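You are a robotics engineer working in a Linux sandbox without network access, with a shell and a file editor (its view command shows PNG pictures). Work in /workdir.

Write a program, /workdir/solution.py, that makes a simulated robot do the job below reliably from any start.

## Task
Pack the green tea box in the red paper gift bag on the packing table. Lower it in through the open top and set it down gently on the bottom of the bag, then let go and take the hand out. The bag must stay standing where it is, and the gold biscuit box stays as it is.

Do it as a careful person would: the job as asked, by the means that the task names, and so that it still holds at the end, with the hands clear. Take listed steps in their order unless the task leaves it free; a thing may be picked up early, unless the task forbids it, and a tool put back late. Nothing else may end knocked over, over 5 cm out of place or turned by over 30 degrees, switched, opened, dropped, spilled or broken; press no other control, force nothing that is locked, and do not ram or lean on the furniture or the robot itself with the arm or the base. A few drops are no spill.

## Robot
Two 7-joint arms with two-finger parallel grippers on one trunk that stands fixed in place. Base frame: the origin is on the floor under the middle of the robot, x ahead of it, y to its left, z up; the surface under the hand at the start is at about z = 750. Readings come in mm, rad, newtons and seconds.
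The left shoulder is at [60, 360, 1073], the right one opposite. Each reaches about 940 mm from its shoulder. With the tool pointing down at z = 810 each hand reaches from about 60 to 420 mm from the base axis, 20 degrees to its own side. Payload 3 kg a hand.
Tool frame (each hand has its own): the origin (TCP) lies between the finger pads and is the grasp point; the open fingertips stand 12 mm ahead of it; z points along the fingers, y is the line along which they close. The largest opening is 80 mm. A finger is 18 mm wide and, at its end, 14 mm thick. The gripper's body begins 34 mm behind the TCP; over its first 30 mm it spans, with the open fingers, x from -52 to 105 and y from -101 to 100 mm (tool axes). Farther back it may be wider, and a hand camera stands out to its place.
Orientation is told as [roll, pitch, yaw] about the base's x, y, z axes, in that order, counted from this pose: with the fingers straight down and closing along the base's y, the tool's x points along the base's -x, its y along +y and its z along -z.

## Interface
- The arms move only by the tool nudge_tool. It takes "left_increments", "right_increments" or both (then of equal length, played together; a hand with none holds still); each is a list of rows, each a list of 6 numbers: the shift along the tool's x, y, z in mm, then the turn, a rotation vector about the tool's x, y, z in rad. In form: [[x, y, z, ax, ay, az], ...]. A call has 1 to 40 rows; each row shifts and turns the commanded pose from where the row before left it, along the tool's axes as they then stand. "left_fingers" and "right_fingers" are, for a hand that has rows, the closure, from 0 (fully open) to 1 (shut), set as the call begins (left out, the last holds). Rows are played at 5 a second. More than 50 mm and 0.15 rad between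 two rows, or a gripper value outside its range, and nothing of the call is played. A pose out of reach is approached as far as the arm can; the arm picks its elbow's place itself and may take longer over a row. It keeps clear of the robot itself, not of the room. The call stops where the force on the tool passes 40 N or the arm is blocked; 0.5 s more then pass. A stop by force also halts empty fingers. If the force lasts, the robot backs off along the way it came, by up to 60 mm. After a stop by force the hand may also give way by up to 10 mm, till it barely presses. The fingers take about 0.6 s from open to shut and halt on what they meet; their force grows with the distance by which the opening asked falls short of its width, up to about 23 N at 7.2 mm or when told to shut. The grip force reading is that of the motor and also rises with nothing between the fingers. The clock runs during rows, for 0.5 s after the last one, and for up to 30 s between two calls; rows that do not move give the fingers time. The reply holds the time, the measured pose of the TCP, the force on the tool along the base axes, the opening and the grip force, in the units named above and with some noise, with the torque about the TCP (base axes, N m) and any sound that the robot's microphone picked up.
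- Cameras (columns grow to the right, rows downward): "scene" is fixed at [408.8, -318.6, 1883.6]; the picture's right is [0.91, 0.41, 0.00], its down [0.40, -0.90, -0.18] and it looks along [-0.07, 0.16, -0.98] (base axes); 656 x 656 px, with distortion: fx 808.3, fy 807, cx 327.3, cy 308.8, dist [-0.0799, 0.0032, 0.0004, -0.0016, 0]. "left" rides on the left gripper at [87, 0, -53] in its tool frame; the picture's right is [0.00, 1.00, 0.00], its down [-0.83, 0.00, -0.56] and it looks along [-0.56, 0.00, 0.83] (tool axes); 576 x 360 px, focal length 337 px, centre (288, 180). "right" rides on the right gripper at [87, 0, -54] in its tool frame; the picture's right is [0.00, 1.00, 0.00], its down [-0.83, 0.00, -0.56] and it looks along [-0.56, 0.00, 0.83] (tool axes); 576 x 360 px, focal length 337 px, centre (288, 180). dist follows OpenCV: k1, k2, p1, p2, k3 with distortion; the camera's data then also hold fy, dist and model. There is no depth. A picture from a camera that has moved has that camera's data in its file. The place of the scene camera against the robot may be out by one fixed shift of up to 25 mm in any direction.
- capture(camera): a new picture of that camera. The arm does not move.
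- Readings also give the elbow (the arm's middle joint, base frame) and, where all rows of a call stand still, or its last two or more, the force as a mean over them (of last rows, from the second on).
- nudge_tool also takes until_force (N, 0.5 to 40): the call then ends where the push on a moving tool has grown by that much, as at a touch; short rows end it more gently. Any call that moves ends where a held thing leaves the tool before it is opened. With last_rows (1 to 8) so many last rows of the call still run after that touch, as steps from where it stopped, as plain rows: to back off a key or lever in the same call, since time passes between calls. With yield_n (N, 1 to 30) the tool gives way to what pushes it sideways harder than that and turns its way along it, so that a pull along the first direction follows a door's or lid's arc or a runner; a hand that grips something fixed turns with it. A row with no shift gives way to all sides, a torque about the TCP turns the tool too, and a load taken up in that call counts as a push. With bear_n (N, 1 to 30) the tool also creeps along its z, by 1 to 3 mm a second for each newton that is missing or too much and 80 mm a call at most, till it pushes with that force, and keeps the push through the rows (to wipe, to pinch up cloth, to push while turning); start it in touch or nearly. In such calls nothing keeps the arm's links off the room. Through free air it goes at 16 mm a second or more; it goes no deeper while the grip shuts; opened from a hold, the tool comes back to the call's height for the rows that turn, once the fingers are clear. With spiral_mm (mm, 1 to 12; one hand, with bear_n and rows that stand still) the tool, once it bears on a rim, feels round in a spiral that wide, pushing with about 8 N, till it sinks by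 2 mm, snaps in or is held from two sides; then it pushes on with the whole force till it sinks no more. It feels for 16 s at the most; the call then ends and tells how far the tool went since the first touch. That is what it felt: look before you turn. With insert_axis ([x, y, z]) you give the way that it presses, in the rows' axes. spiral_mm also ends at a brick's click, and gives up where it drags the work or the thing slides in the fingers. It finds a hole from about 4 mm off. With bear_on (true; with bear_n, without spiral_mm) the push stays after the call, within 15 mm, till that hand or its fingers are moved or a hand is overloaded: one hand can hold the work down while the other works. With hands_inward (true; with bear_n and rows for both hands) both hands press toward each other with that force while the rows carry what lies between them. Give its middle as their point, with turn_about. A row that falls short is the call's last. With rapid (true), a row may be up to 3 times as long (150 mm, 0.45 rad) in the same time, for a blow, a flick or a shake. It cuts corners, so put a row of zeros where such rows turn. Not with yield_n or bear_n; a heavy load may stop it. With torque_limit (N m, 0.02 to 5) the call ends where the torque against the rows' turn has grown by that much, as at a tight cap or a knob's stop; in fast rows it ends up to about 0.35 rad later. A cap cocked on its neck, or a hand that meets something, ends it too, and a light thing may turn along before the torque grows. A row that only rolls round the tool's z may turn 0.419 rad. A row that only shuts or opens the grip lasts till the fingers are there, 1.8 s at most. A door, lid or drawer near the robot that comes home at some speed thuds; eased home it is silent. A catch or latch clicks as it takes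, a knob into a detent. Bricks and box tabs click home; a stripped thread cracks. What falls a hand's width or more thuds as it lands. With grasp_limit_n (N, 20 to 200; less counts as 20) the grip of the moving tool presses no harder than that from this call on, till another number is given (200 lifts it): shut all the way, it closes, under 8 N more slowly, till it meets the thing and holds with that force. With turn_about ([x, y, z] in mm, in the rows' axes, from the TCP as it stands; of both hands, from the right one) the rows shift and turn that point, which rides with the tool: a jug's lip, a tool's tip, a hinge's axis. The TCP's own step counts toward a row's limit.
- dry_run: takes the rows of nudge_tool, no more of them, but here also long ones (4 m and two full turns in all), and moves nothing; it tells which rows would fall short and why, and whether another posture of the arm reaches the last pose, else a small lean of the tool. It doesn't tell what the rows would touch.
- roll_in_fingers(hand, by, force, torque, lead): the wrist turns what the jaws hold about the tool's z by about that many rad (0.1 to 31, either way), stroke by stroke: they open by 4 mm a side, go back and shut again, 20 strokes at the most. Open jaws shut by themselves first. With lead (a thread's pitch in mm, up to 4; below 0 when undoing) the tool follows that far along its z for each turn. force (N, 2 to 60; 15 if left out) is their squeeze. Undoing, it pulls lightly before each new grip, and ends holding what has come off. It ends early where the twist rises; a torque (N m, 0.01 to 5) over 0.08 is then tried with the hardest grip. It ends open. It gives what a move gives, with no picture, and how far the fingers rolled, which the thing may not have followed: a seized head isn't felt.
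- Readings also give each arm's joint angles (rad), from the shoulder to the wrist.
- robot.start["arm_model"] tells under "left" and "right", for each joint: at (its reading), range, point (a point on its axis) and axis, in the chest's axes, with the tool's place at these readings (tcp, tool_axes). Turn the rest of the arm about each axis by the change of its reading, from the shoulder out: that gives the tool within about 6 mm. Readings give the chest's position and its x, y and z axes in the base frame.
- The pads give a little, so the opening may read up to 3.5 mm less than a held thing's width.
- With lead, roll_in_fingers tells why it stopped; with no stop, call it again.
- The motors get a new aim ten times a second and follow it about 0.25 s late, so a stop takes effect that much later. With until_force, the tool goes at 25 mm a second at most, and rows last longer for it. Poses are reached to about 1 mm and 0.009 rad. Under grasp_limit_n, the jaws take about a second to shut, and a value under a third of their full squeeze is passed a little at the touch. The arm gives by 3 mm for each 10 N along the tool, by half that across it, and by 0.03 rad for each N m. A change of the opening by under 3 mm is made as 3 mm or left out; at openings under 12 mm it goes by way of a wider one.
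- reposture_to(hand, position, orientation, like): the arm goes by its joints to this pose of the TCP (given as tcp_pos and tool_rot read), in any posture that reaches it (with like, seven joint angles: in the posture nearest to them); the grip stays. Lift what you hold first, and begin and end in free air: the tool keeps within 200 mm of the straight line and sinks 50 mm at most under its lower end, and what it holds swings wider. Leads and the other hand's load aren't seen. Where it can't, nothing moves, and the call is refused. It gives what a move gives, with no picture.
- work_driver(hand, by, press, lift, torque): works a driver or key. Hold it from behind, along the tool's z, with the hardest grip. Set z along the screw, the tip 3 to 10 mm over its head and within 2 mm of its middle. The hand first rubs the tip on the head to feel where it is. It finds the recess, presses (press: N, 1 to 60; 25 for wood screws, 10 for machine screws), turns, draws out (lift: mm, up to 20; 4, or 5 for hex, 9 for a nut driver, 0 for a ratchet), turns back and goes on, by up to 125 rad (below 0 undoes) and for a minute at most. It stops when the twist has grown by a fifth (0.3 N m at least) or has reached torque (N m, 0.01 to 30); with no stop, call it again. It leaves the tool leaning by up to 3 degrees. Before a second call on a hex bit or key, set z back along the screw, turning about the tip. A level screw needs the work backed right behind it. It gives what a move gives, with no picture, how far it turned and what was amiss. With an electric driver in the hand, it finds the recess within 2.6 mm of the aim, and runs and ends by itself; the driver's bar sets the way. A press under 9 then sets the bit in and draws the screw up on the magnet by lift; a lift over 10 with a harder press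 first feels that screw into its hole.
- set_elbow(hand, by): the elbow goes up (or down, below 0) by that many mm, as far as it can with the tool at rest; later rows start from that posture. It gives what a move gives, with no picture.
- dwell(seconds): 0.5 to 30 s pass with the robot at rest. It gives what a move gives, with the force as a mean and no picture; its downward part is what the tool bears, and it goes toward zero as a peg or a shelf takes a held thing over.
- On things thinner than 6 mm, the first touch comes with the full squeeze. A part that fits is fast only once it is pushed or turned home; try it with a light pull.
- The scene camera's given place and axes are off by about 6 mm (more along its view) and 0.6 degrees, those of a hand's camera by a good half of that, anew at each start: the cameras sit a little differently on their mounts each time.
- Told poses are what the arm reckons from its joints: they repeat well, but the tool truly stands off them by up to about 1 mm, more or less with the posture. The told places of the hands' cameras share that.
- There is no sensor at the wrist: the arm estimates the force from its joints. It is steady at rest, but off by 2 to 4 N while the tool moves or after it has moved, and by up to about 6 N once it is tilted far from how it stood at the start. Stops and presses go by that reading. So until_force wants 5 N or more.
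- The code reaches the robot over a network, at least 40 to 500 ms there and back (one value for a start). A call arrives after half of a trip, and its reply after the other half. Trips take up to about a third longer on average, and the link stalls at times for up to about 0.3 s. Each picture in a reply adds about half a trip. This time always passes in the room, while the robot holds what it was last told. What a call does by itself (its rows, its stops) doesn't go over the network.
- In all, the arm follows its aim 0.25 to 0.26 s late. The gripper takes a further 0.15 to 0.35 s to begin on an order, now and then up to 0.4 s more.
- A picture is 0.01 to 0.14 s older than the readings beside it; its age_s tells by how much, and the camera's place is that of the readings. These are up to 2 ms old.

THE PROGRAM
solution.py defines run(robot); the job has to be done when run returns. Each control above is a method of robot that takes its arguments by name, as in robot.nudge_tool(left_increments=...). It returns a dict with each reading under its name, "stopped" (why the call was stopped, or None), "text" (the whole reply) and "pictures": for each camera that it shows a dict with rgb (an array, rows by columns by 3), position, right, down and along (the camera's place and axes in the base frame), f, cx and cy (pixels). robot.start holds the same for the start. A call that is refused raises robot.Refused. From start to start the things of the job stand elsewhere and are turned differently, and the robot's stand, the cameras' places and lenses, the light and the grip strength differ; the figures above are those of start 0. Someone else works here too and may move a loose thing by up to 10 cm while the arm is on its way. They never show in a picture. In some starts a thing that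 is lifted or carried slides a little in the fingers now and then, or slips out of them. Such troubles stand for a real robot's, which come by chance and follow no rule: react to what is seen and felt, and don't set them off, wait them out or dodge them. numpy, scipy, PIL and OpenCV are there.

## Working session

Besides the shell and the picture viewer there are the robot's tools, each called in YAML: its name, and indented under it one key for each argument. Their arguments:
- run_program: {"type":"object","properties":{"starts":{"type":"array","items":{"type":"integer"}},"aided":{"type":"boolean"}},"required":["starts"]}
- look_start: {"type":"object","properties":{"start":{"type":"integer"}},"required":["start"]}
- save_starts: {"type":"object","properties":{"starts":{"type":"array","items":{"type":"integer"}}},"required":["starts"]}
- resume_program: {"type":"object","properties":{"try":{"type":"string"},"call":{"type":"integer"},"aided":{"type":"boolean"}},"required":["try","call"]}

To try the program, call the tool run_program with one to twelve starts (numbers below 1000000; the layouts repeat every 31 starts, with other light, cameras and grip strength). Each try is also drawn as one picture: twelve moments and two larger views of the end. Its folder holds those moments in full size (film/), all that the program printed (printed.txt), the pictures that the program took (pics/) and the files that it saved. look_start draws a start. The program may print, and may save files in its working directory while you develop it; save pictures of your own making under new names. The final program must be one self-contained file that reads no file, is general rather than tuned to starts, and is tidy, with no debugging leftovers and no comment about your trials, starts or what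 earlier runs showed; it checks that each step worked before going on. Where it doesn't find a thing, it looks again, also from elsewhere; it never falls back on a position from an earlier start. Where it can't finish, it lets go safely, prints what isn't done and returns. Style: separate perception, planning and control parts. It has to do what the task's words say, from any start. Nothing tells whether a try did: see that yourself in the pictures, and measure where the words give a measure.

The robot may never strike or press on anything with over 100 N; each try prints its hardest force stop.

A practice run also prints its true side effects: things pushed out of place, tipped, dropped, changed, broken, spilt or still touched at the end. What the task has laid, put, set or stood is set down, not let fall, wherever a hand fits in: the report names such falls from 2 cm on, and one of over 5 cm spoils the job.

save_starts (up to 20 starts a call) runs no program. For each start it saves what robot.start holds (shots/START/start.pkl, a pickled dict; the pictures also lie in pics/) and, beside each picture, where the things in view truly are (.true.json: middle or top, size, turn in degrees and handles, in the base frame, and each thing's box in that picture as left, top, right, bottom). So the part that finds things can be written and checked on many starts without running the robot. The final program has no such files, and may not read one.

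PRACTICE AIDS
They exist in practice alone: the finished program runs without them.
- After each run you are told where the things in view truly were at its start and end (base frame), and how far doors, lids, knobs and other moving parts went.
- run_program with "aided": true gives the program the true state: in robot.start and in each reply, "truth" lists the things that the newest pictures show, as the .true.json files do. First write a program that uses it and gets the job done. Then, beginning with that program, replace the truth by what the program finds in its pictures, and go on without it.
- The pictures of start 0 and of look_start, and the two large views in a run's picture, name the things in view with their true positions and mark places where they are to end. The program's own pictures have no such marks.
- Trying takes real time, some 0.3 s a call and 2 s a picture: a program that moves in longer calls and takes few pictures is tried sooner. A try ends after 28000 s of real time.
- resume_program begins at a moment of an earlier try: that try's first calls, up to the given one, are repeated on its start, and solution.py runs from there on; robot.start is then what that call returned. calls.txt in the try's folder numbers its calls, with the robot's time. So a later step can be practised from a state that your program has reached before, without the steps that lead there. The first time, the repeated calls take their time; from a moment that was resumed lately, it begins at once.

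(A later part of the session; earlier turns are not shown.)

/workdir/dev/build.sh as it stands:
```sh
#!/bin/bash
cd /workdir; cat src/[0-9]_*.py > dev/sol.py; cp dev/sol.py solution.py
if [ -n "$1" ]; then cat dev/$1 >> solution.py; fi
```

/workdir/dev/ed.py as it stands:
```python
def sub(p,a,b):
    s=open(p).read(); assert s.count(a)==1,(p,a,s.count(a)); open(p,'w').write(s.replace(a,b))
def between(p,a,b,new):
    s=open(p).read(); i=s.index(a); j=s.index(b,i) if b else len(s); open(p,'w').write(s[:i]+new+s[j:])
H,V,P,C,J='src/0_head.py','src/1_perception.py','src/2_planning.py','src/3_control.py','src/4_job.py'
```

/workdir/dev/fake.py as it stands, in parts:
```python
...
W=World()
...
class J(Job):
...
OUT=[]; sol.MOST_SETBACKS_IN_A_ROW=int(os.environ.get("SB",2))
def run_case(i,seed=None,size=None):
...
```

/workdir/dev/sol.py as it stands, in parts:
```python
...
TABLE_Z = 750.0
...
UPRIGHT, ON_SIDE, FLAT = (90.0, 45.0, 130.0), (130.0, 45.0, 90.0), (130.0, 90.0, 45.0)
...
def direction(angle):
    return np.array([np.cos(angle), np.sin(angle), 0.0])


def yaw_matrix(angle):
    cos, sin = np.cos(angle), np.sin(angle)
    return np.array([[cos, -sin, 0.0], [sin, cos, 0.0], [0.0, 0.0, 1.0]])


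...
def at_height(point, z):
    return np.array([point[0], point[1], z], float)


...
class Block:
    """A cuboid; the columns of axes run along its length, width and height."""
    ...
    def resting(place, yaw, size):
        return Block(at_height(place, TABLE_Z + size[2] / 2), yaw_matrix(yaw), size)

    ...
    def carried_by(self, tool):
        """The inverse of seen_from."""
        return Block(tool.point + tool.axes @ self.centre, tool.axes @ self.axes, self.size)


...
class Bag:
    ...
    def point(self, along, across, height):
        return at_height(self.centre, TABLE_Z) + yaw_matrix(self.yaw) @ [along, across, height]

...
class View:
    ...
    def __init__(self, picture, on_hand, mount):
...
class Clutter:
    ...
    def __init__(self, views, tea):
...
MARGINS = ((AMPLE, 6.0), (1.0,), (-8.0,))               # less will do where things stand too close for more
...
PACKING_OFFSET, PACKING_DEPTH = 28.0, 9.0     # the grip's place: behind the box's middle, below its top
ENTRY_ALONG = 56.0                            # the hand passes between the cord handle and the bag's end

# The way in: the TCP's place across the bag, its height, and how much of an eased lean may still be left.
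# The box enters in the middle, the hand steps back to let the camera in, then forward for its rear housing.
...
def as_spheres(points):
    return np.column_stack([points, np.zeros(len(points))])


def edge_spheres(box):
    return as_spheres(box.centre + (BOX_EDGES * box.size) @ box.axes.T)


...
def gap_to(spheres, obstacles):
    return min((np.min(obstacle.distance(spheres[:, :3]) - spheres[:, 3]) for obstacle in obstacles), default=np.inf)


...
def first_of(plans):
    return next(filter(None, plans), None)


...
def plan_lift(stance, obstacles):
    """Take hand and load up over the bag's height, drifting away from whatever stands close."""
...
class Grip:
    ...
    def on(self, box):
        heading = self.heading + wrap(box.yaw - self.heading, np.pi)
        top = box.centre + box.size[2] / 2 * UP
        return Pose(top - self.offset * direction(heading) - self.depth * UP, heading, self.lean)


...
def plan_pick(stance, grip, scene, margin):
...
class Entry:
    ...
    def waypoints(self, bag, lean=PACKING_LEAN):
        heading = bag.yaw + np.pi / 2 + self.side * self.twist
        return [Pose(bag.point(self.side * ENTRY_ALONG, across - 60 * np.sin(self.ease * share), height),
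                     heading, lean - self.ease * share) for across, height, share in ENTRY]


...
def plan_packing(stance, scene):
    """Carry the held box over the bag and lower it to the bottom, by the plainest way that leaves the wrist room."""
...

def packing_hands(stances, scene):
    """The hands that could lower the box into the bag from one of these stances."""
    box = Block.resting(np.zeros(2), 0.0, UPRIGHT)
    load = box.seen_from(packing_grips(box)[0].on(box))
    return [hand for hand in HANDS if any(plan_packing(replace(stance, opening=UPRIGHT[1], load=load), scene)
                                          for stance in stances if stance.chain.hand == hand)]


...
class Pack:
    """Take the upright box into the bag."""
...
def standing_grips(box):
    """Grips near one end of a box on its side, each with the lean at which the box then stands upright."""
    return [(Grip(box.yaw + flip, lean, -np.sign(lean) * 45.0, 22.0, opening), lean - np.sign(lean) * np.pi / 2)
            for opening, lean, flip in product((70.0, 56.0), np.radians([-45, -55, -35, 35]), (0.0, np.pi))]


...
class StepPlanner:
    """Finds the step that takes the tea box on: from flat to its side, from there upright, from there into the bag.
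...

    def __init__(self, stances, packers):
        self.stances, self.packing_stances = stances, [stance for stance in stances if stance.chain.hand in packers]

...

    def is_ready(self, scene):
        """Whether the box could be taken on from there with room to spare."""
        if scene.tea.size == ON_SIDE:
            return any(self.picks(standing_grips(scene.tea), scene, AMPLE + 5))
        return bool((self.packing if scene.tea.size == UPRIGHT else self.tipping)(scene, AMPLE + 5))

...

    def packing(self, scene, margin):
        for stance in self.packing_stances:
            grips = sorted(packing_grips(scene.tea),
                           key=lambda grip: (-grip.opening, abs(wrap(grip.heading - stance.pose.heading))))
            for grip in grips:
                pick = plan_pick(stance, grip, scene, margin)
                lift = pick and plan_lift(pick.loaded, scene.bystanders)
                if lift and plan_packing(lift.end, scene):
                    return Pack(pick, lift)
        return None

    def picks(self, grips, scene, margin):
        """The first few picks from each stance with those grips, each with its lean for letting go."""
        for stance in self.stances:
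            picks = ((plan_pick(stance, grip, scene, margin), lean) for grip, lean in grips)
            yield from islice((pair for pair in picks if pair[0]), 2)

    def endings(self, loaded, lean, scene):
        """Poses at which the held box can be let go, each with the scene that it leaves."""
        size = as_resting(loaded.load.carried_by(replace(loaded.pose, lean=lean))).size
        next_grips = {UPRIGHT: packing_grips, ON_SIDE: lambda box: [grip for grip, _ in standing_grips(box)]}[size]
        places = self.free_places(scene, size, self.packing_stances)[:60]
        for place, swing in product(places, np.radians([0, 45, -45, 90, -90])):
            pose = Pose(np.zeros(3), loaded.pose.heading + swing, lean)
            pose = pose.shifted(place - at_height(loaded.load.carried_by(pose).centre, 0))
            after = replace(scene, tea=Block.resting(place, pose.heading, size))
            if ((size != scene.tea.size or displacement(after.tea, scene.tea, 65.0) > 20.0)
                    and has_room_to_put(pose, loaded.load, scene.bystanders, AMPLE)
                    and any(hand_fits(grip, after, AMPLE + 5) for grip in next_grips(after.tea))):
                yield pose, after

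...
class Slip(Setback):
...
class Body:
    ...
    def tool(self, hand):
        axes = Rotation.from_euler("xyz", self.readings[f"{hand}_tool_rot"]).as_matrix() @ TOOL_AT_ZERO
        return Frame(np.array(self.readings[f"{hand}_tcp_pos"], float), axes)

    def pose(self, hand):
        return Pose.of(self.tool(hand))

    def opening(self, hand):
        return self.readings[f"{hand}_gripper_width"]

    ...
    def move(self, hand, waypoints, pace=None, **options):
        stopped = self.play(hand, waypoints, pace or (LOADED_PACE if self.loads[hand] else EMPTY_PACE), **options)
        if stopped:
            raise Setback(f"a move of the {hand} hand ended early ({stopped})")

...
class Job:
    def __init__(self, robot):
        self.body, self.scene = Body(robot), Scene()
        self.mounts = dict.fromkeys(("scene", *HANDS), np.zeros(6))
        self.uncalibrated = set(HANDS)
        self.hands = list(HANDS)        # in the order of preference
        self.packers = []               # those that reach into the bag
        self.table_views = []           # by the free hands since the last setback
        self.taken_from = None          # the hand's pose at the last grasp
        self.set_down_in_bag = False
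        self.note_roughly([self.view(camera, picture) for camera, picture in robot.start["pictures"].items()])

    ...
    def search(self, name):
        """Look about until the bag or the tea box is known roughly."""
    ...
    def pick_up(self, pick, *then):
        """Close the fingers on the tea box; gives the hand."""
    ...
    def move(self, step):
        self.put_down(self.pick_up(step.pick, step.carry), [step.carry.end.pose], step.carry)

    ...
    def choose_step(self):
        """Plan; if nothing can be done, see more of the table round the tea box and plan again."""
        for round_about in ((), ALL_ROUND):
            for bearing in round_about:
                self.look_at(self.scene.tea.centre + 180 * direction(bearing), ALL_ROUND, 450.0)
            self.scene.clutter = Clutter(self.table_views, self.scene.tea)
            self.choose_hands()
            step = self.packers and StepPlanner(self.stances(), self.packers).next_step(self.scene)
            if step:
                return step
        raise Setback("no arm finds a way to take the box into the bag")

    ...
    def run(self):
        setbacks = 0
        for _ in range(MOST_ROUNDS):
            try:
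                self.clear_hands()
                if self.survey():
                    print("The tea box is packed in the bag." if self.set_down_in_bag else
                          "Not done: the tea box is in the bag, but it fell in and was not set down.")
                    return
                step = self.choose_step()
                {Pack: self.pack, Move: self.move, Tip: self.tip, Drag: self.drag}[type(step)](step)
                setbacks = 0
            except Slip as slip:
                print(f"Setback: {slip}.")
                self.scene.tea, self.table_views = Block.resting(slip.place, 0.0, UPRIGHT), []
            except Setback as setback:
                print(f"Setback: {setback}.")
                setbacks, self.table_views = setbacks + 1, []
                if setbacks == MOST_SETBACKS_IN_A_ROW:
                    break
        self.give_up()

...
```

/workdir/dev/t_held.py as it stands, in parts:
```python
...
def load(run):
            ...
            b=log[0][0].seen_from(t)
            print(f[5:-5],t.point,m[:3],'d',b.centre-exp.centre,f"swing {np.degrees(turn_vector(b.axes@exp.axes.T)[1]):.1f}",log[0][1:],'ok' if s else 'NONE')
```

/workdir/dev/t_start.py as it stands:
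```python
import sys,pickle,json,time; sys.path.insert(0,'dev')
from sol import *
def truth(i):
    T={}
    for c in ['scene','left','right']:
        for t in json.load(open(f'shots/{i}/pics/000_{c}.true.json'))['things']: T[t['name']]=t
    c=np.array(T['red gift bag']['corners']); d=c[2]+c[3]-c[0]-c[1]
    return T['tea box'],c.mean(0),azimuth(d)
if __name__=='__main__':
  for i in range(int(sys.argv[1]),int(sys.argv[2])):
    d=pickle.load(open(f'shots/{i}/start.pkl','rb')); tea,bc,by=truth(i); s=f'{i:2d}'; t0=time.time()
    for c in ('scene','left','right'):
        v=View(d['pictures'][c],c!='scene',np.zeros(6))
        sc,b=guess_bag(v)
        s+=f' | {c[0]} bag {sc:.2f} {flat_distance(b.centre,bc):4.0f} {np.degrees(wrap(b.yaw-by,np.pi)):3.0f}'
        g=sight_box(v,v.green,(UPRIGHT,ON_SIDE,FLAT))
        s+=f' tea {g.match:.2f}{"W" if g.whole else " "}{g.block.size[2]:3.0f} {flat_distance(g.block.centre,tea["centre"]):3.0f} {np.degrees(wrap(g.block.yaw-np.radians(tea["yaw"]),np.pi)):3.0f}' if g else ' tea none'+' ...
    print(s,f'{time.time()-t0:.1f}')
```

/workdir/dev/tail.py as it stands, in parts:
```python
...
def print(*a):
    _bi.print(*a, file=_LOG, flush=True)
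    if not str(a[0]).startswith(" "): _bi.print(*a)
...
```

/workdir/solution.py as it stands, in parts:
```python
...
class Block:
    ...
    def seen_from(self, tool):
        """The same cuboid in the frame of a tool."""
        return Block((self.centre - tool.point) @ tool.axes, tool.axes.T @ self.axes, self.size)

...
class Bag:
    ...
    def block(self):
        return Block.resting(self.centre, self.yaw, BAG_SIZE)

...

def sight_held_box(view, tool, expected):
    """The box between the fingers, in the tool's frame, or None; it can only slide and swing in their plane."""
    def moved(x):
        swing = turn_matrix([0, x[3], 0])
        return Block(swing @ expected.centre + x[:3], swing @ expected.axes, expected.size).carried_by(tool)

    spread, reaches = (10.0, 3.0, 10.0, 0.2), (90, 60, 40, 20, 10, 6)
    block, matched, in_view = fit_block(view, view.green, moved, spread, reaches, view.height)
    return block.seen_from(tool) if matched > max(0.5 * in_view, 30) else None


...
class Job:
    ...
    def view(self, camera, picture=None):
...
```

View /workdir/dev/m.png

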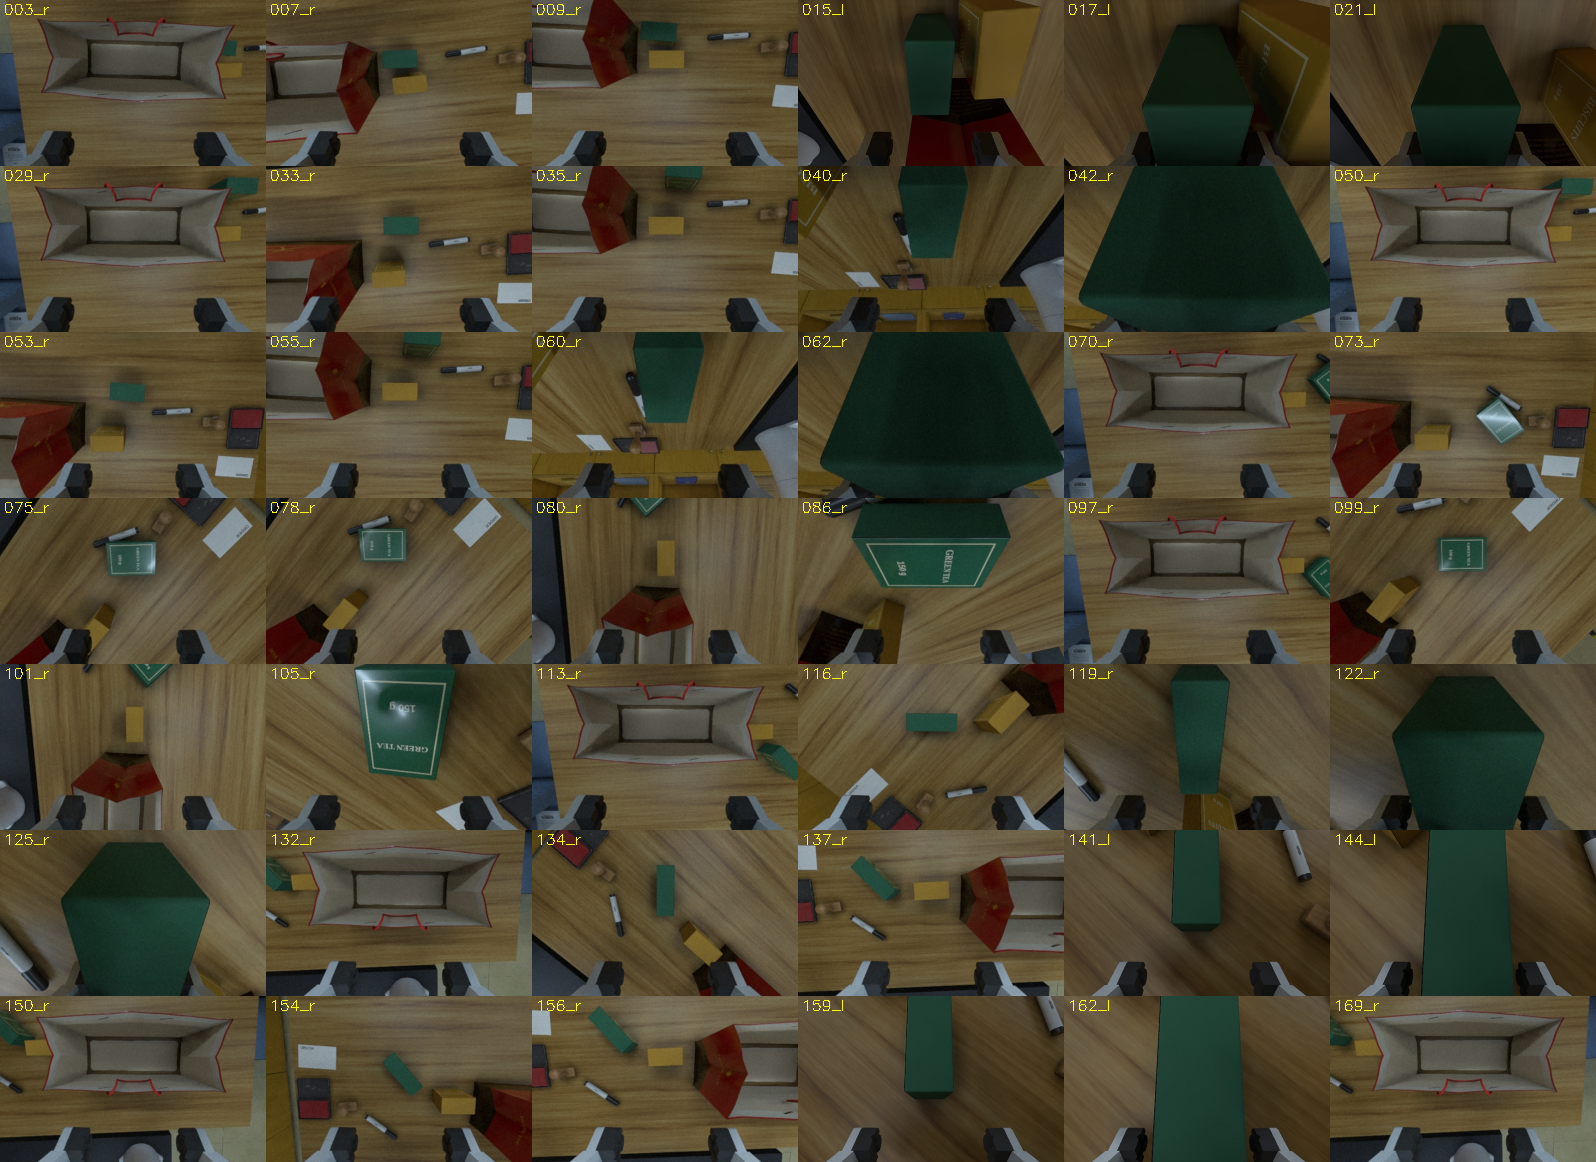

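```bash
cd /workdir; cp solution.py dev/sol_v8_tested.py; cp -r src dev/src_v8; python3 - <<'E'
import sys; sys.path.insert(0,'dev')
from ed import *
sub(V,'''def sight_held_box(view, tool, expected):
''','''def fills_picture(view):
    """Whether the tea box is so near that hardly anything shows beside it; its nearest edge may then look black."""
    return np.mean((view.green > 0.5) | (view.brightness < 2.8)) > 0.88


def sight_held_box(view, tool, expected):
''')
sub(V,'''    return block.seen_from(tool) if matched > max(0.5 * in_view, 30) else None
''','''    seen = matched > max(0.5 * in_view, 30) or (in_view < 60 and fills_picture(view))
    return block.seen_from(tool) if seen else None
''')
sub('dev/t_held.py',"'ok' if s else 'NONE')","'ok' if s else 'NONE',f'fill {np.mean((v.green > 0.5) | (v.brightness < 2.8)):.2f}')")
E
bash dev/build.sh; python3 dev/t_held.py runs/047_start169 runs/045_start{146,147,149,150,155,156} runs/047_start{159,160,163,165,168} | cut -c5-; cat dev/t_fall.py
```

```text
start169/pics/013_right [453.5 -24.1 870.6] [-1.2  0.7  8.4] d [ 1.5 -1.1 -1.5] swing -0.6 (30, 30) ok fill 0.97
start169/pics/026_right [454.4 -24.  870.5] [-1.2  0.7  8.4] d [ 0.7 -1.8 -1.5] swing -0.7 (29, 29) ok fill 0.96
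start169/pics/039_right [455.8 -23.4 871.4] [-1.2  0.7  8.4] d [-0.5 -1.7  0. ] swing -0.9 (60, 61) ok fill 0.93
start169/pics/059_right [442.4 -30.6 871.2] [-1.2  0.7  8.4] d [ 0.5 -0.4 -0.5] swing -0.8 (52, 52) ok fill 0.95
start169/pics/066_right [ 471.6 -295.  1210. ] [-1.2  0.7  8.4] d [ 0.1  0.3 -0.2] swing -1.1 (56, 57) ok fill 0.94
start146/pics/015_right [654.3  23.3 871.5] [0.5 1.4 0.6] d [0.2 1.3 0.6] swing 0.2 (175, 178) ok fill 0.72
start146/pics/022_right [ 473.8 -291.1 1210.1] [0.5 1.4 0.6] d [-0.7  0.4  0.3] swing -0.4 (150, 169) ok fill 0.76
start147/pics/017_right [591.8 152.7 870.4] [ 3.2 -1.2  2.1] d [-0.3 -0.5 -2.1] swing -0.5 (83, 85) ok fill 0.82
start147/pics/024_right [ 478.2 -294.3 1209.4] [ 3.2 -1.2  2.1] d [-1.  -0.2 -1.7] swing -0.8 (91, 93) ok fill 0.84
start149/pics/018_right [355.1 356.  869.4] [ 0.7 -0.6 -0.7] d [-3.  -0.4  0. ] swing -0.4 (147, 151) ok fill 0.67
start149/pics/025_right [ 470.2   -5.1 1207.9] [ 0.7 -0.6 -0.7] d [-3.   0.   0.6] swing -0.3 (149, 156) ok fill 0.66
start150/pics/017_right [332.4 -39.7 870.8] [ 0.7 -1.5 -2.9] d [-0.2  1.  -0.5] swing -0.5 (146, 152) ok fill 0.70
start150/pics/023_right [ 475.  -291.5 1209.1] [ 0.7 -1.5 -2.9] d [-0.3  0.  -0.1] swing -0.4 (124, 156) ok fill 0.71
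start155/pics/017_right [331.5 -41.9 871.9] [-1.1 -1.6  0.6] d [-0.7 -1.3  0.5] swing -0.3 (134, 138) ok fill 0.72
start155/pics/024_right [ 476.4 -291.8 1210. ] [-1.1 -1.6  0.6] d [-0.5 -0.3  0.6] swing -0.1 (136, 138) ok fill 0.75
start156/pics/012_left [833.5 379.8 869.3] [-4.3  1.8 -8.3] d [-1.6  0.  -0.5] swing -0.1 (249, 252) ok fill 0.53
start159/pics/013_right [430.9   3.3 871.8] [-1.8  4.6  4.3] d [ 0.8  1.2 -0.3] swing -0.3 (127, 166) ok fill 0.85
start159/pics/020_right [ 474.7 -292.  1211. ] [-1.8  4.6  4.3] d [-0.   0.4 -0.2] swing -0.6 (108, 161) ok fill 0.87
start160/pics/014_left [582.5 346.1 869.7] [-0.2 -0.1  3.8] d [-2.5  0.2 -1.1] swing 0.1 (108, 109) ok fill 0.79
start160/pics/023_left [ 478.6    3.6 1210.8] [-0.2 -0.1  3.8] d [-2.3 -0.1 -0.5] swing 0.4 (116, 118) ok fill 0.78
start163/pics/015_right [399.4  11.2 870.9] [ 2.2  1.4 -3.6] d [ 0.2  0.9 -0.7] swing -0.3 (185, 188) ok fill 0.67
start163/pics/022_right [ 525.4 -241.6 1209.1] [ 2.2  1.4 -3.6] d [-0.6 -0.4 -0.5] swing -0.7 (181, 184) ok fill 0.66
start165/pics/013_left [740.2 332.8 870.9] [-0.6 -1.  -1.7] d [-2.3  0.9  0.7] swing -0.5 (158, 162) ok fill 0.64
start165/pics/020_left [ 476.   108.8 1210.4] [-0.6 -1.  -1.7] d [-2.3  0.5  1.2] swing -0.4 (161, 167) ok fill 0.67
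start168/pics/017_right [658.1 102.7 871.5] [0.4 3.1 2.2] d [ 0.6 -0.3  0.2] swing -0.1 (180, 181) ok fill 0.77
start168/pics/024_right [ 477.8 -242.4 1211.3] [0.4 3.1 2.2] d [0.3 0.2 0.7] swing -0.3 (185, 186) ok fill 0.78
import sys; sys.path.insert(0,'dev')
import fake, sol
from fake import *
rng=np.random.default_rng(0)
def risk(box,h):
    hit=np.zeros(4); N=150
    for _ in range(N):
        up=min(rng.uniform(100,480),340); a=direction(h); c=direction(h+np.pi/2)
        p=box.centre-0.42*up*a*rng.uniform(0.6,1.1); B=[Block.resting(box.centre+(p-box.centre)*s,h,ON_SIDE) for s in (0.5,1)]
        if rng.uniform()<0.6: s=rng.choice([-1,1])*rng.uniform(70,140); B+=[Block.resting(p+s*c*k,h,FLAT) for k in (0.5,1)]
        sp=np.vstack([edge_spheres(b) for b in B]); q=(sp[:,:3]-W.origin)@W.axes
        hit+=[gap_to(sp,[W.gold])<-5,gap_to(sp,W.others[:2])<-3,gap_to(sp,[W.bag.block])<-15,q[:,0].min()<-350]
    return hit/N
TOT=[]
ch=J.choose_step
def choose(s):
    st=ch(s)
    if isinstance(st,Pack):
        g=st.pick.grip; box=s.scene.tea; h=g.on(box).heading; alt=False
        for stance in s.stances():
            if stance.chain.hand in s.packers:
                for o in (70,54):
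                    pick=plan_pick(stance,replace(g,heading=g.heading+np.pi,opening=o),s.scene,AMPLE); lift=pick and plan_lift(pick.loaded,s.scene.bystanders)
                    alt=alt or bool(lift and plan_packing(lift.end,s.scene))
        r=[risk(box,h),risk(box,h+np.pi)]; room=[gap_to(as_spheres([at_height(box.centre-120*direction(x),TABLE_Z)]),s.scene.bystanders) for x in (h,h+np.pi)]
        OUT.append(f"now {(r[0]*100).round()} room{room[0]:.0f} alt{int(alt)} {(r[1]*100).round()} room{room[1]:.0f}")
        TOT.append([r[0],r[1] if alt and room[1]>room[0] else r[0], r[1] if alt and r[1][:2].sum()<r[0][:2].sum() else r[0]])
    return st
J.choose_step=choose
for i in range(31): run_case(i)
print((np.mean(TOT,axis=0)*100).round())
```

```bash
cd /workdir; python3 - <<'E'
import glob,re,numpy as np
for f in sorted(glob.glob('runs/0*/log.txt')):
    if f[5:8] in ('039','040') or f[5:8]<'029': continue
    L=open(f).read().split('\n'); cur=''; z0=None
    for i,l in enumerate(L):
        if re.match(r'(Pack|Move) h',l): cur=l; z0=None
        m=re.match(r'  t(\d+) (\w) (\d+)r \[(.*?)\] hd(\S+) ln(\S+) w(\S+)',l)
        if m:
            p=np.array([*map(float,m.group(4).split())]); h=np.radians(float(m.group(5)))
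            if z0 is None and abs(float(m.group(7))-44.5)<2: z0=p
            if 'left the tool' in l and z0 is not None:
                t=None
                for k in L[i+1:i+40]:
                    if re.match(r'(Pack|Move|Tip|Drag) ',k): break
                    s=re.search(r'sight_box: tea \[(.*?)\] y(\S+) m(\S+) True',k)
                    if s and float(s.group(3))>.7: t=s
                if t:
                    c=np.array([*map(float,t.group(1).split())]); a=np.array([np.cos(h),np.sin(h),0]); b=np.array([-a[1],a[0],0])
                    print(f[5:-8],cur[:18],f"ln{m.group(6)} rise {p[2]-z0[2]:.0f} flat {np.linalg.norm((p-z0)[:2]):.0f} -> ahead {(c-p)@a-(28 if 'Pack' in cur else 0):.0f} side {(c-p)@b:.0f} h{2*(c[2]-750):.0f} dyaw {(float(t.group(2))-np.degrees(h)+90)%180-90:.0f}")
E
```

```text
029_start14 Pack h130 r ln22 o ln22 rise 41 flat 3 -> ahead -10 side -2 h130 dyaw 0
029_start17 Pack h130 r ln22 o ln22 rise 40 flat 1 -> ahead -5 side -2 h130 dyaw -1
029_start17 Pack h130 r ln22 o ln22 rise 54 flat 1 -> ahead -13 side -0 h130 dyaw -2
029_start2 Pack h130 r ln22 o ln21 rise 180 flat 2 -> ahead -133 side 3 h90 dyaw -1
031_start32 Pack h130 l ln22 o ln22 rise 59 flat 0 -> ahead -19 side -6 h130 dyaw -0
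031_start32 Pack h130 l ln22 o ln10 rise 343 flat 315 -> ahead -149 side -21 h130 dyaw 35
038_start32 Pack h130 l ln22 o ln22 rise 60 flat 0 -> ahead -24 side 8 h130 dyaw 0
038_start32 Pack h130 l ln22 o ln22 rise 55 flat 21 -> ahead -27 side -2 h130 dyaw -2
038_start32 Pack h130 l ln22 o ln19 rise 341 flat 113 -> ahead -140 side -114 h90 dyaw 43
042_start105 Move h130 l ln0 o0 ln0 rise 27 flat 79 -> ahead -11 side -17 h130 dyaw -0
042_start110 Pack h130 r ln22 o ln22 rise 341 flat 126 -> ahead -74 side 134 h45 dyaw -83
042_start110 Move h90 r ln-35 o ln54 rise 148 flat 51 -> ahead 1 side -0 h130 dyaw -1
042_start110 Pack h130 r ln22 o ln22 rise 59 flat 1 -> ahead -22 side -1 h130 dyaw 0
042_start115 Pack h130 r ln22 o ln22 rise 342 flat 44 -> ahead -110 side 114 h130 dyaw -57
042_start123 Pack h130 r ln22 o ln22 rise 40 flat 17 -> ahead -18 side 0 h130 dyaw -0
043_start126 Pack h130 r ln22 o ln22 rise 156 flat 2 -> ahead -29 side -106 h45 dyaw 71
043_start126 Move h90 r ln-35 o ln-20 rise 48 flat 8 -> ahead 26 side -2 h90 dyaw 3
043_start131 Pack h130 r ln22 o ln22 rise 343 flat 5 -> ahead -158 side 97 h45 dyaw 0
043_start131 Pack h130 l ln22 o ln22 rise 61 flat 3 -> ahead -40 side 1 h130 dyaw 7
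043_start131 Pack h130 l ln22 o ln22 rise 49 flat 1 -> ahead -15 side -1 h130 dyaw 0
043_start131 Pack h130 l ln22 o ln22 rise 50 flat 1 -> ahead -12 side 1 h130 dyaw 2
043_start131 Pack h130 l ln22 o ln22 rise 227 flat 1 -> ahead -95 side 100 h45 dyaw -37
043_start131 Move h90 l ln-45 o ln-25 rise 54 flat 17 -> ahead 14 side 3 h90 dyaw 2
043_start131 Pack h130 l ln22 o ln21 rise 342 flat 113 -> ahead -150 side 1 h90 dyaw 2
043_start131 Move h90 l ln-35 o ln54 rise 386 flat 76 -> ahead -0 side 142 h45 dyaw -66
043_start135 Pack h130 r ln22 o ln22 rise 60 flat 3 -> ahead -59 side 7 h130 dyaw 7
044_start136 Pack h130 r ln22 o ln22 rise 52 flat 0 -> ahead -15 side -0 h130 dyaw -0
044_start141 Pack h130 r ln22 o ln22 rise 80 flat 3 -> ahead -29 side 10 h130 dyaw 2
```

```bash
cd /workdir; cp -r src dev/src_v9; cp dev/sol.py dev/sol_base.py; python3 - <<'E'
import sys; sys.path.insert(0,'dev')
from ed import *
sub(P,"""ENTRY_ALONG = 56.0                            # the hand passes between the cord handle and the bag's end
""","""ENTRY_ALONG = 56.0                            # the hand passes between the cord handle and the bag's end
FALL_BEHIND, FALL_ROOM = 110.0, 150.0         # where the leaning fingers point when raised, and the room a box needs there
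""")
sub(P,'''def packing_hands(stances, scene):
''','''def room_to_fall(grip, scene):
    """The bare table round the spot where the box would come down if that grip lost it on the way up."""
    spot = at_height(scene.tea.centre, TABLE_Z) - FALL_BEHIND * direction(grip.on(scene.tea).heading)
    return gap_to(as_spheres([spot]), scene.bystanders)


def packing_hands(stances, scene):
''')
between(P,"    def __init__(self, stances, packers):","    def is_ready",'''    def __init__(self, stances, packers, fall_room=-np.inf):
        self.stances, self.packers, self.fall_room = stances, packers, fall_room
        self.packing_stances = [stance for stance in stances if stance.chain.hand in packers]

    def next_step(self, scene, wary):
        """A box that is put down anyway gets room to fall; if wary, it is shifted for the sake of that room."""
        roomy = StepPlanner(self.stances, self.packers, FALL_ROOM)
        fallbacks = (roomy.shifting, self.packing) if wary else (self.packing, roomy.shifting)
        plans = {UPRIGHT: (roomy.packing, *fallbacks, self.shifting),
                 ON_SIDE: (roomy.standing_up, self.standing_up, self.shifting, self.dragging),
                 FLAT: (self.tipping, self.dragging)}[scene.tea.size]
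        return first_of(plan(scene, margin) for margins in MARGINS for plan in plans for margin in margins)

    def packing_grips(self, scene, spare=0.0):
        """The grips for packing that leave the room to fall that is asked for, the roomiest first."""
        rooms = {grip: room_to_fall(grip, scene) for grip in packing_grips(scene.tea)}
        return sorted((grip for grip in rooms if rooms[grip] > self.fall_room + spare),
                      key=lambda grip: (-grip.opening, -rooms[grip]))

''')
between(P,"    def packing(self, scene, margin):","    def picks",'''    def packing(self, scene, margin):
        for stance, grip in product(self.packing_stances, self.packing_grips(scene)):
            pick = plan_pick(stance, grip, scene, margin)
            lift = pick and plan_lift(pick.loaded, scene.bystanders)
            if lift and plan_packing(lift.end, scene):
                return Pack(pick, lift)
        return None

''')
sub(P,"""        next_grips = {UPRIGHT: packing_grips, ON_SIDE: lambda box: [grip for grip, _ in standing_grips(box)]}[size]
""","""        next_grips = {UPRIGHT: lambda after: self.packing_grips(after, 15.0),
                      ON_SIDE: lambda after: [grip for grip, _ in standing_grips(after.tea)]}[size]
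""")
sub(P,"for grip in next_grips(after.tea))):","for grip in next_grips(after))):")
sub(J,"next_step(self.scene)","next_step(self.scene, self.has_slipped)")
sub(J,"        self.set_down_in_bag = False\n","        self.has_slipped = self.set_down_in_bag = False\n")
sub(J,"""                self.scene.tea, self.table_views = Block.resting(slip.place, 0.0, UPRIGHT), []
""","""                self.scene.tea = Block.resting(slip.place, 0.0, UPRIGHT)
                self.has_slipped, self.table_views = True, []
""")
E
bash dev/build.sh; cp dev/sol_v8_tested.py solution.py
cat > dev/t_mc.py <<'E'
"""Expected harm from slipped boxes, in the kinematic stand-in. usage: MODULE trials [first last]"""
import sys,importlib; sys.path.insert(0,'dev')
sys.modules['sol']=importlib.import_module(sys.argv[1])
import fake, sol
from fake import *
rng=np.random.default_rng(0)
def landing(box,h,rise):
    a,c=direction(h),direction(h+np.pi/2); p=box.centre-0.4*rise*a*rng.uniform(0.7,1.1)
    B=[Block(box.centre+(at_height(p,815)-box.centre)*s,yaw_matrix(h),UPRIGHT) for s in (0.4,0.7,1)]
    u=rng.uniform()
    if u<0.55:
        s=rng.choice([-1,1])*rng.uniform(95,140); y=h+rng.uniform(-1.5,1.5)
        B+=[Block.resting(p+s*c*k,y,FLAT) for k in (0.5,1)]
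    elif u<0.85: B+=[Block.resting(p-rng.uniform(15,60)*a,h,ON_SIDE)]
    else: B[-1]=Block.resting(p,h+rng.uniform(-.6,.6),UPRIGHT)
    sp=np.vstack([edge_spheres(b) for b in B]); q=(sp[:,:3]-W.origin)@W.axes
    return B[-1],np.array([gap_to(sp,[W.gold])<-12,gap_to(sp,W.others[:2])<-6,gap_to(sp,[W.bag.block])<-45,q[:,0].min()<-350 or q[:,0].max()>570]),gap_to(edge_spheres(B[-1]),[W.gold,W.bag.block,*W.others[:2]])
RISK=[]
pack0=J.pack
def pack(s,st):
    b=s.body; hand=s.pick_up(st.pick,st.lift); load=b.loads[hand]; z0=b.pose(hand).point[2]
    path=st.lift.stances+plan_packing(st.lift.end,s.scene).carry.stances
    S=np.cumsum([0]+[np.linalg.norm(x.pose.point-y.pose.point) for x,y in zip(path,path[1:])])
    def sample():
        k=min(np.searchsorted(S,rng.uniform(100,520)),len(path)-1); P=path[k].pose
        return landing(load.carried_by(P),P.heading,P.point[2]-z0)+(k,)
    R=[sample() for _ in range(120)]; r=np.mean([x[1] for x in R],axis=0); RISK.append(0.3*np.append(r,np.mean([x[1].any() for x in R])))
    OUT.append(f"r{r.sum()*100:.0f}")
    u=CH.uniform(); good=[x for x in R if not x[1].any() and x[2]>0]
    if u<0.65:
        h=b.pose(hand).heading
        if u<0.35 or not good: new=Block.resting(W.tea.centre-18*direction(h),W.tea.yaw,UPRIGHT); b.move(hand,st.lift.waypoints[:1]); OUT.append('low')
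        else: new=good[0][0]; b.move(hand,st.lift.waypoints); OUT.append('HIGH')
        if gap_to(edge_spheres(new),[W.gold,W.bag.block,*W.others[:2]])<0: new=W.tea
        b.robot.held=None; b.robot.r=dict(b.robot.r,**{hand+'_gripper_width':34}); b.readings=b.robot.r; b.loads[hand]=None; W.tea=new
        raise Slip(b.tool(hand).point)
    W.tea=Block.resting(W.bag.centre,0,UPRIGHT); b.robot.held=None; b.move(hand,st.lift.waypoints); b.loads[hand]=None; s.set_down_in_bag=True
J.pack=pack
T=[];first=[];nd=0;moves=0
lo,hi=map(int,sys.argv[3:5]) if len(sys.argv)>3 else (0,31)
for t in range(int(sys.argv[2])):
    for i in range(lo,hi):
        CH=np.random.default_rng(1000*t+i); RISK.clear(); run_case(i); T.append(np.sum(RISK,axis=0)); first.append(RISK[0]); nd+=any('Not done' in o for o in OUT); moves+=sum(o.startswith('Move') for o in OUT)
    print('TOTAL gold/small/bag/off/any %',(np.mean(T,axis=0)*1000).round()/10*10,'/10  first',(np.mean(first,axis=0)*1000).round(),'not done',nd,'of',len(T),'moves',moves,flush=True)
E
export OMP_NUM_THREADS=1 OPENBLAS_NUM_THREADS=1; cp dev/sol.py dev/sol_a.py
(timeout 560 python3 dev/t_mc.py sol_base 3 > /tmp/mc_base.txt 2>&1 & timeout 560 python3 dev/t_mc.py sol_a 3 > /tmp/mc_a.txt 2>&1; wait); wc -l /tmp/mc_*.txt; grep -h TOTAL /tmp/mc_base.txt; echo; grep -h TOTAL /tmp/mc_a.txt; tail -3 /tmp/mc_a.txt | cut -c1-400
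```

```text
   32 /tmp/mc_a.txt
   98 /tmp/mc_base.txt
  130 total
TOTAL gold/small/bag/off/any % [ 75.  19.  37. 100. 229.] /10  first [22.  4. 19.  9. 53.] not done 0 of 31 moves 40
TOTAL gold/small/bag/off/any % [ 66.  23.  52. 114. 251.] /10  first [24.  5. 19.  9. 55.] not done 1 of 62 moves 93
TOTAL gold/small/bag/off/any % [ 55.  22.  47.  98. 220.] /10  first [24.  5. 19.  9. 55.] not done 2 of 93 moves 122

TOTAL gold/small/bag/off/any % [ 61.   6.  20.  55. 140.] /10  first [20.  4. 12.  9. 43.] not done 0 of 31 moves 42
29 [593. -32.] y65 h130: Pack r ln22 o28 w70 g21 0s | rep0.3 | r18 | low | Setback: the box slipped out of the fingers. | Pack r ln22 o28 w70 g33 0s | r23 | HIGH | Setback: the box slipped out of the fingers. | Move l ln-55 o45 w70 g73 2s | rep1.2 | (up150 d156) | Pack r ln22 o28 w70 g21 0s | r8 | HIGH | Setback: the box slipped out of the fingers. | Move l ln-45 o45 w70 g31 1s | (up20 d122) | Pac
30 [524. -60.] y-26 h130: Move r ln0 o-35 w70 g13 9s | (up20 d45) | Pack r ln22 o28 w70 g15 0s | r9 | low | Setback: the box slipped out of the fingers. | Pack r ln22 o28 w70 g29 7s | r7 | HIGH | Setback: the box slipped out of the fingers. | Pack r ln22 o28 w70 g98 8s | r15 | low | Setback: the box slipped out of the fingers. | Pack r ln22 o28 w70 g71 8s | r8 | HIGH | Setback: the box slipped out
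TOTAL gold/small/bag/off/any % [ 61.   6.  20.  55. 140.] /10  first [20.  4. 12.  9. 43.] not done 0 of 31 moves 42
```

```bash
cd /workdir; sed -E 's/Setback: the box slipped out of the fingers. \| //g; s/ ln22 o28//g; s/ \| rep[0-9.]+//g; s/ w70//g' /tmp/mc_a.txt | cut -c1-330
```

```text
 0 [333. -70.] y-90 h130: Pack r g32 0s | r20 | HIGH | Move r ln-35 o45 g14 4s | (up20 d37) | Pack r g53 7s | r20 | low | Pack r g62 7s | r25 | low | Pack r g79 7s | r18 | low | Pack r g81 7s | r33 | OK 34s
 1 [813. 361.] y45 h130: rep0.6 | Pack l g39 0s | r20 | HIGH | Pack l g27 3s | r50 | OK 4s
 2 [ 479. -167.] y-75 h130: Move r ln-50 o18 g39 1s | (up20 d196) | Pack r g99 0s | r0 | low | Pack r g103 0s | r0 | low | Pack r g108 0s | r0 | OK 2s
 3 [629. 339.] y38 h130: Pack l g34 0s | r26 | low | Move l ln0 o0 g30 0s | (up20 d96) | Pack l g52 0s | r18 | low | Pack l g65 0s | r20 | OK 2s
 4 [454. -18.] y-41 h130: Pack r g37 0s | r9 | OK 1s
 5 [559. 332.] y30 h130: Pack l g23 0s | r33 | OK 1s
 6 [746.  35.] y-29 h130: Move r ln-20 o0 g32 1s | (up20 d204) | Pack r g81 0s | r5 | HIGH | Drag r g55 1s ln15 [670. 120.] y-5 h45 | Tip l g34 0s | Move r ln-45 o45 g18 4s | (up20 d191) | Pack r g99 7s | r12 | low | Pack r g70 7s | r0 | HIGH | Move r ln-45 o45 g37 6s | (up20 d36) | Pack r g43 7s | r7 | HIGH | Move r ln-45 o45 g
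 7 [378. 330.] y-90 h130: Pack r g17 0s | r8 | HIGH | Pack r g22 12s | r24 | OK 12s
 8 [397. -20.] y-90 h130: Pack r g28 0s | r12 | low | Pack r g44 8s | r9 | OK 8s
 9 [638. 140.] y-45 h130: Move r ln0 o0 g87 8s | (up20 d77) | Pack r g27 0s | r22 | OK 9s
10 [731. 359.] y-70 h130: Pack l g17 0s | r8 | OK 1s
11 [ 453. -154.] y70 h130: Move r ln-35 o18 g15 8s | (up20 d105) | Pack r g65 0s | r12 | low | Pack r g48 7s | r13 | HIGH | Move l ln0 o0 g30 11s | (up20 d84) | Pack r g48 7s | r21 | HIGH | Move l ln0 o0 g47 1s | (up20 d198) | Move r ln-45 o45 g28 6s | (up20 d51) | Pack r g56 7s | r9 | low | Pack r g39 7s | r16 | low | Pack r g4
12 [470. -90.] y86 h130: Move r ln-20 o18 w54 g1 6s | (up20 d117) | Pack r g50 0s | r1 | low | Pack r g59 8s | r1 | OK 14s
13 [634.  85.] y37 h130: Pack r g36 0s | r2 | OK 1s
14 [480.  -5.] y32 h130: Pack r g68 0s | r11 | OK 1s
15 [582.  55.] y-56 h130: Pack r g83 0s | r0 | OK 1s
16 [584. 335.] y15 h130: Pack l w54 g12 0s | r11 | HIGH | Move l ln0 o0 g14 0s | (up20 d149) | Pack l g63 0s | r5 | HIGH | Drag l g40 0s ln15 [730. 450.] y24 h45 | Tip l g27 0s | Move l ln0 o0 g54 3s | (up20 d73) | Move l ln-55 o45 g21 0s | (up20 d93) | Pack l g117 0s | r14 | low | Pack l g122 0s | r22 | low | Pack l g129 0s | r
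17 [589. -96.] y69 h130: Move r ln-20 o18 g13 10s | (up20 d77) | Pack r g54 0s | r22 | OK 11s
18 [567.  50.] y-25 h130: Pack r g52 0s | r3 | HIGH | Move r ln0 o0 g26 0s | (up20 d51) | Move l ln-55 o45 g66 4s | (up20 d51) | Pack r g72 0s | r3 | OK 6s
19 [493. 326.] y-70 h130: Move l ln-35 o0 g39 1s | (up20 d260) | Pack l g79 0s | r18 | HIGH | Drag l g43 0s ln15 [670. 510.] y6 h45 | Tip l g41 0s | Move l ln0 o0 g74 2s | (up20 d80) | Move l ln35 o-45 g29 1s | (up150 d120) | Pack l g32 0s | r9 | OK 7s
20 [ 319. -120.] y-90 h130: Pack r g40 0s | r26 | low | Pack r g40 8s | r27 | HIGH | Drag l g4 33s ln-30 [340. -90.] y-2 h45 | Tip l g32 0s | Move l ln-35 o45 g8 3s | (up150 d348) | Pack r g25 0s | r16 | low | Pack r g38 0s | r17 | HIGH | Move r ln35 o-45 g26 1s | (up20 d24) | Pack r g88 0s | r0 | HIGH | Drag r g15 1s ln15 [670.
21 [566. 319.] y16 h130: Pack l g60 0s | r2 | OK 1s
22 [632.   4.] y43 h130: Pack r g28 0s | r0 | HIGH | Pack r g53 0s | r0 | low | Pack r g41 0s | r0 | low | Move r ln-20 o0 g26 1s | (up20 d137) | Pack r g32 0s | r0 | OK 3s
23 [591. 124.] y88 h130: Pack r g51 0s | r16 | OK 1s
24 [515. 140.] y67 h130: Move l ln20 o0 w54 g9 1s | (up20 d150) | Pack r g43 0s | r8 | low | Pack r g36 7s | r13 | HIGH | Drag r g23 1s ln15 [370. 150.] y-35 h45 | Tip l g28 0s | Move l ln0 o0 g55 6s | (up20 d47) | Move l ln-45 o45 g37 6s | (up20 d89) | Pack r g50 8s | r6 | HIGH | Pack l g58 8s | r23 | HIGH | Move r ln-45 o45 g2
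25 [356. 330.] y-90 h130: Pack r g27 0s | r8 | low | Pack r g43 14s | r3 | low | Pack r g52 14s | r12 | low | Pack r g51 12s | r6 | HIGH | Move r ln0 o0 g26 2s | (up20 d42) | Move l ln-55 o45 g19 9s | (up20 d268) | Pack l g67 3s | r13 | low | Pack l g75 5s | r10 | low | Pack l g80 5s | r28 | OK 65s
26 [331. -70.] y-90 h130: Pack r g32 0s | r29 | HIGH | Move r ln-45 o45 g19 5s | (up20 d27) | Pack r g64 8s | r49 | low | Pack r g54 8s | r59 | low | Pack r g40 8s | r63 | OK 30s
27 [ 314. -120.] y-90 h130: Pack r g46 0s | r30 | OK 1s
28 [538. 642.] y-83 h130: Pack l g21 0s | r67 | OK 1s
29 [593. -32.] y65 h130: Pack r g21 0s | r18 | low | Pack r g33 0s | r23 | HIGH | Move l ln-55 o45 g73 2s | (up150 d156) | Pack r g21 0s | r8 | HIGH | Move l ln-45 o45 g31 1s | (up20 d122) | Pack r g25 0s | r19 | low | Pack r g38 0s | r18 | low | Pack r g50 0s | r9 | low | Pack r g64 0s | r8 | HIGH | Move r ln20 o0 g85 0s | (up2
30 [524. -60.] y-26 h130: Move r ln0 o-35 g13 9s | (up20 d45) | Pack r g15 0s | r9 | low | Pack r g29 7s | r7 | HIGH | Pack r g98 8s | r15 | low | Pack r g71 8s | r8 | HIGH | Drag r g20 0s ln15 [340. -30.] y-5 h45 | Tip l g34 0s | Move r ln-45 o45 g31 8s | (up20 d46) | Pack r g68 8s | r12 | OK 50s
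TOTAL gold/small/bag/off/any % [ 61.   6.  20.  55. 140.] /10  first [20.  4. 12.  9. 43.] not done 0 of 31 moves 42
```

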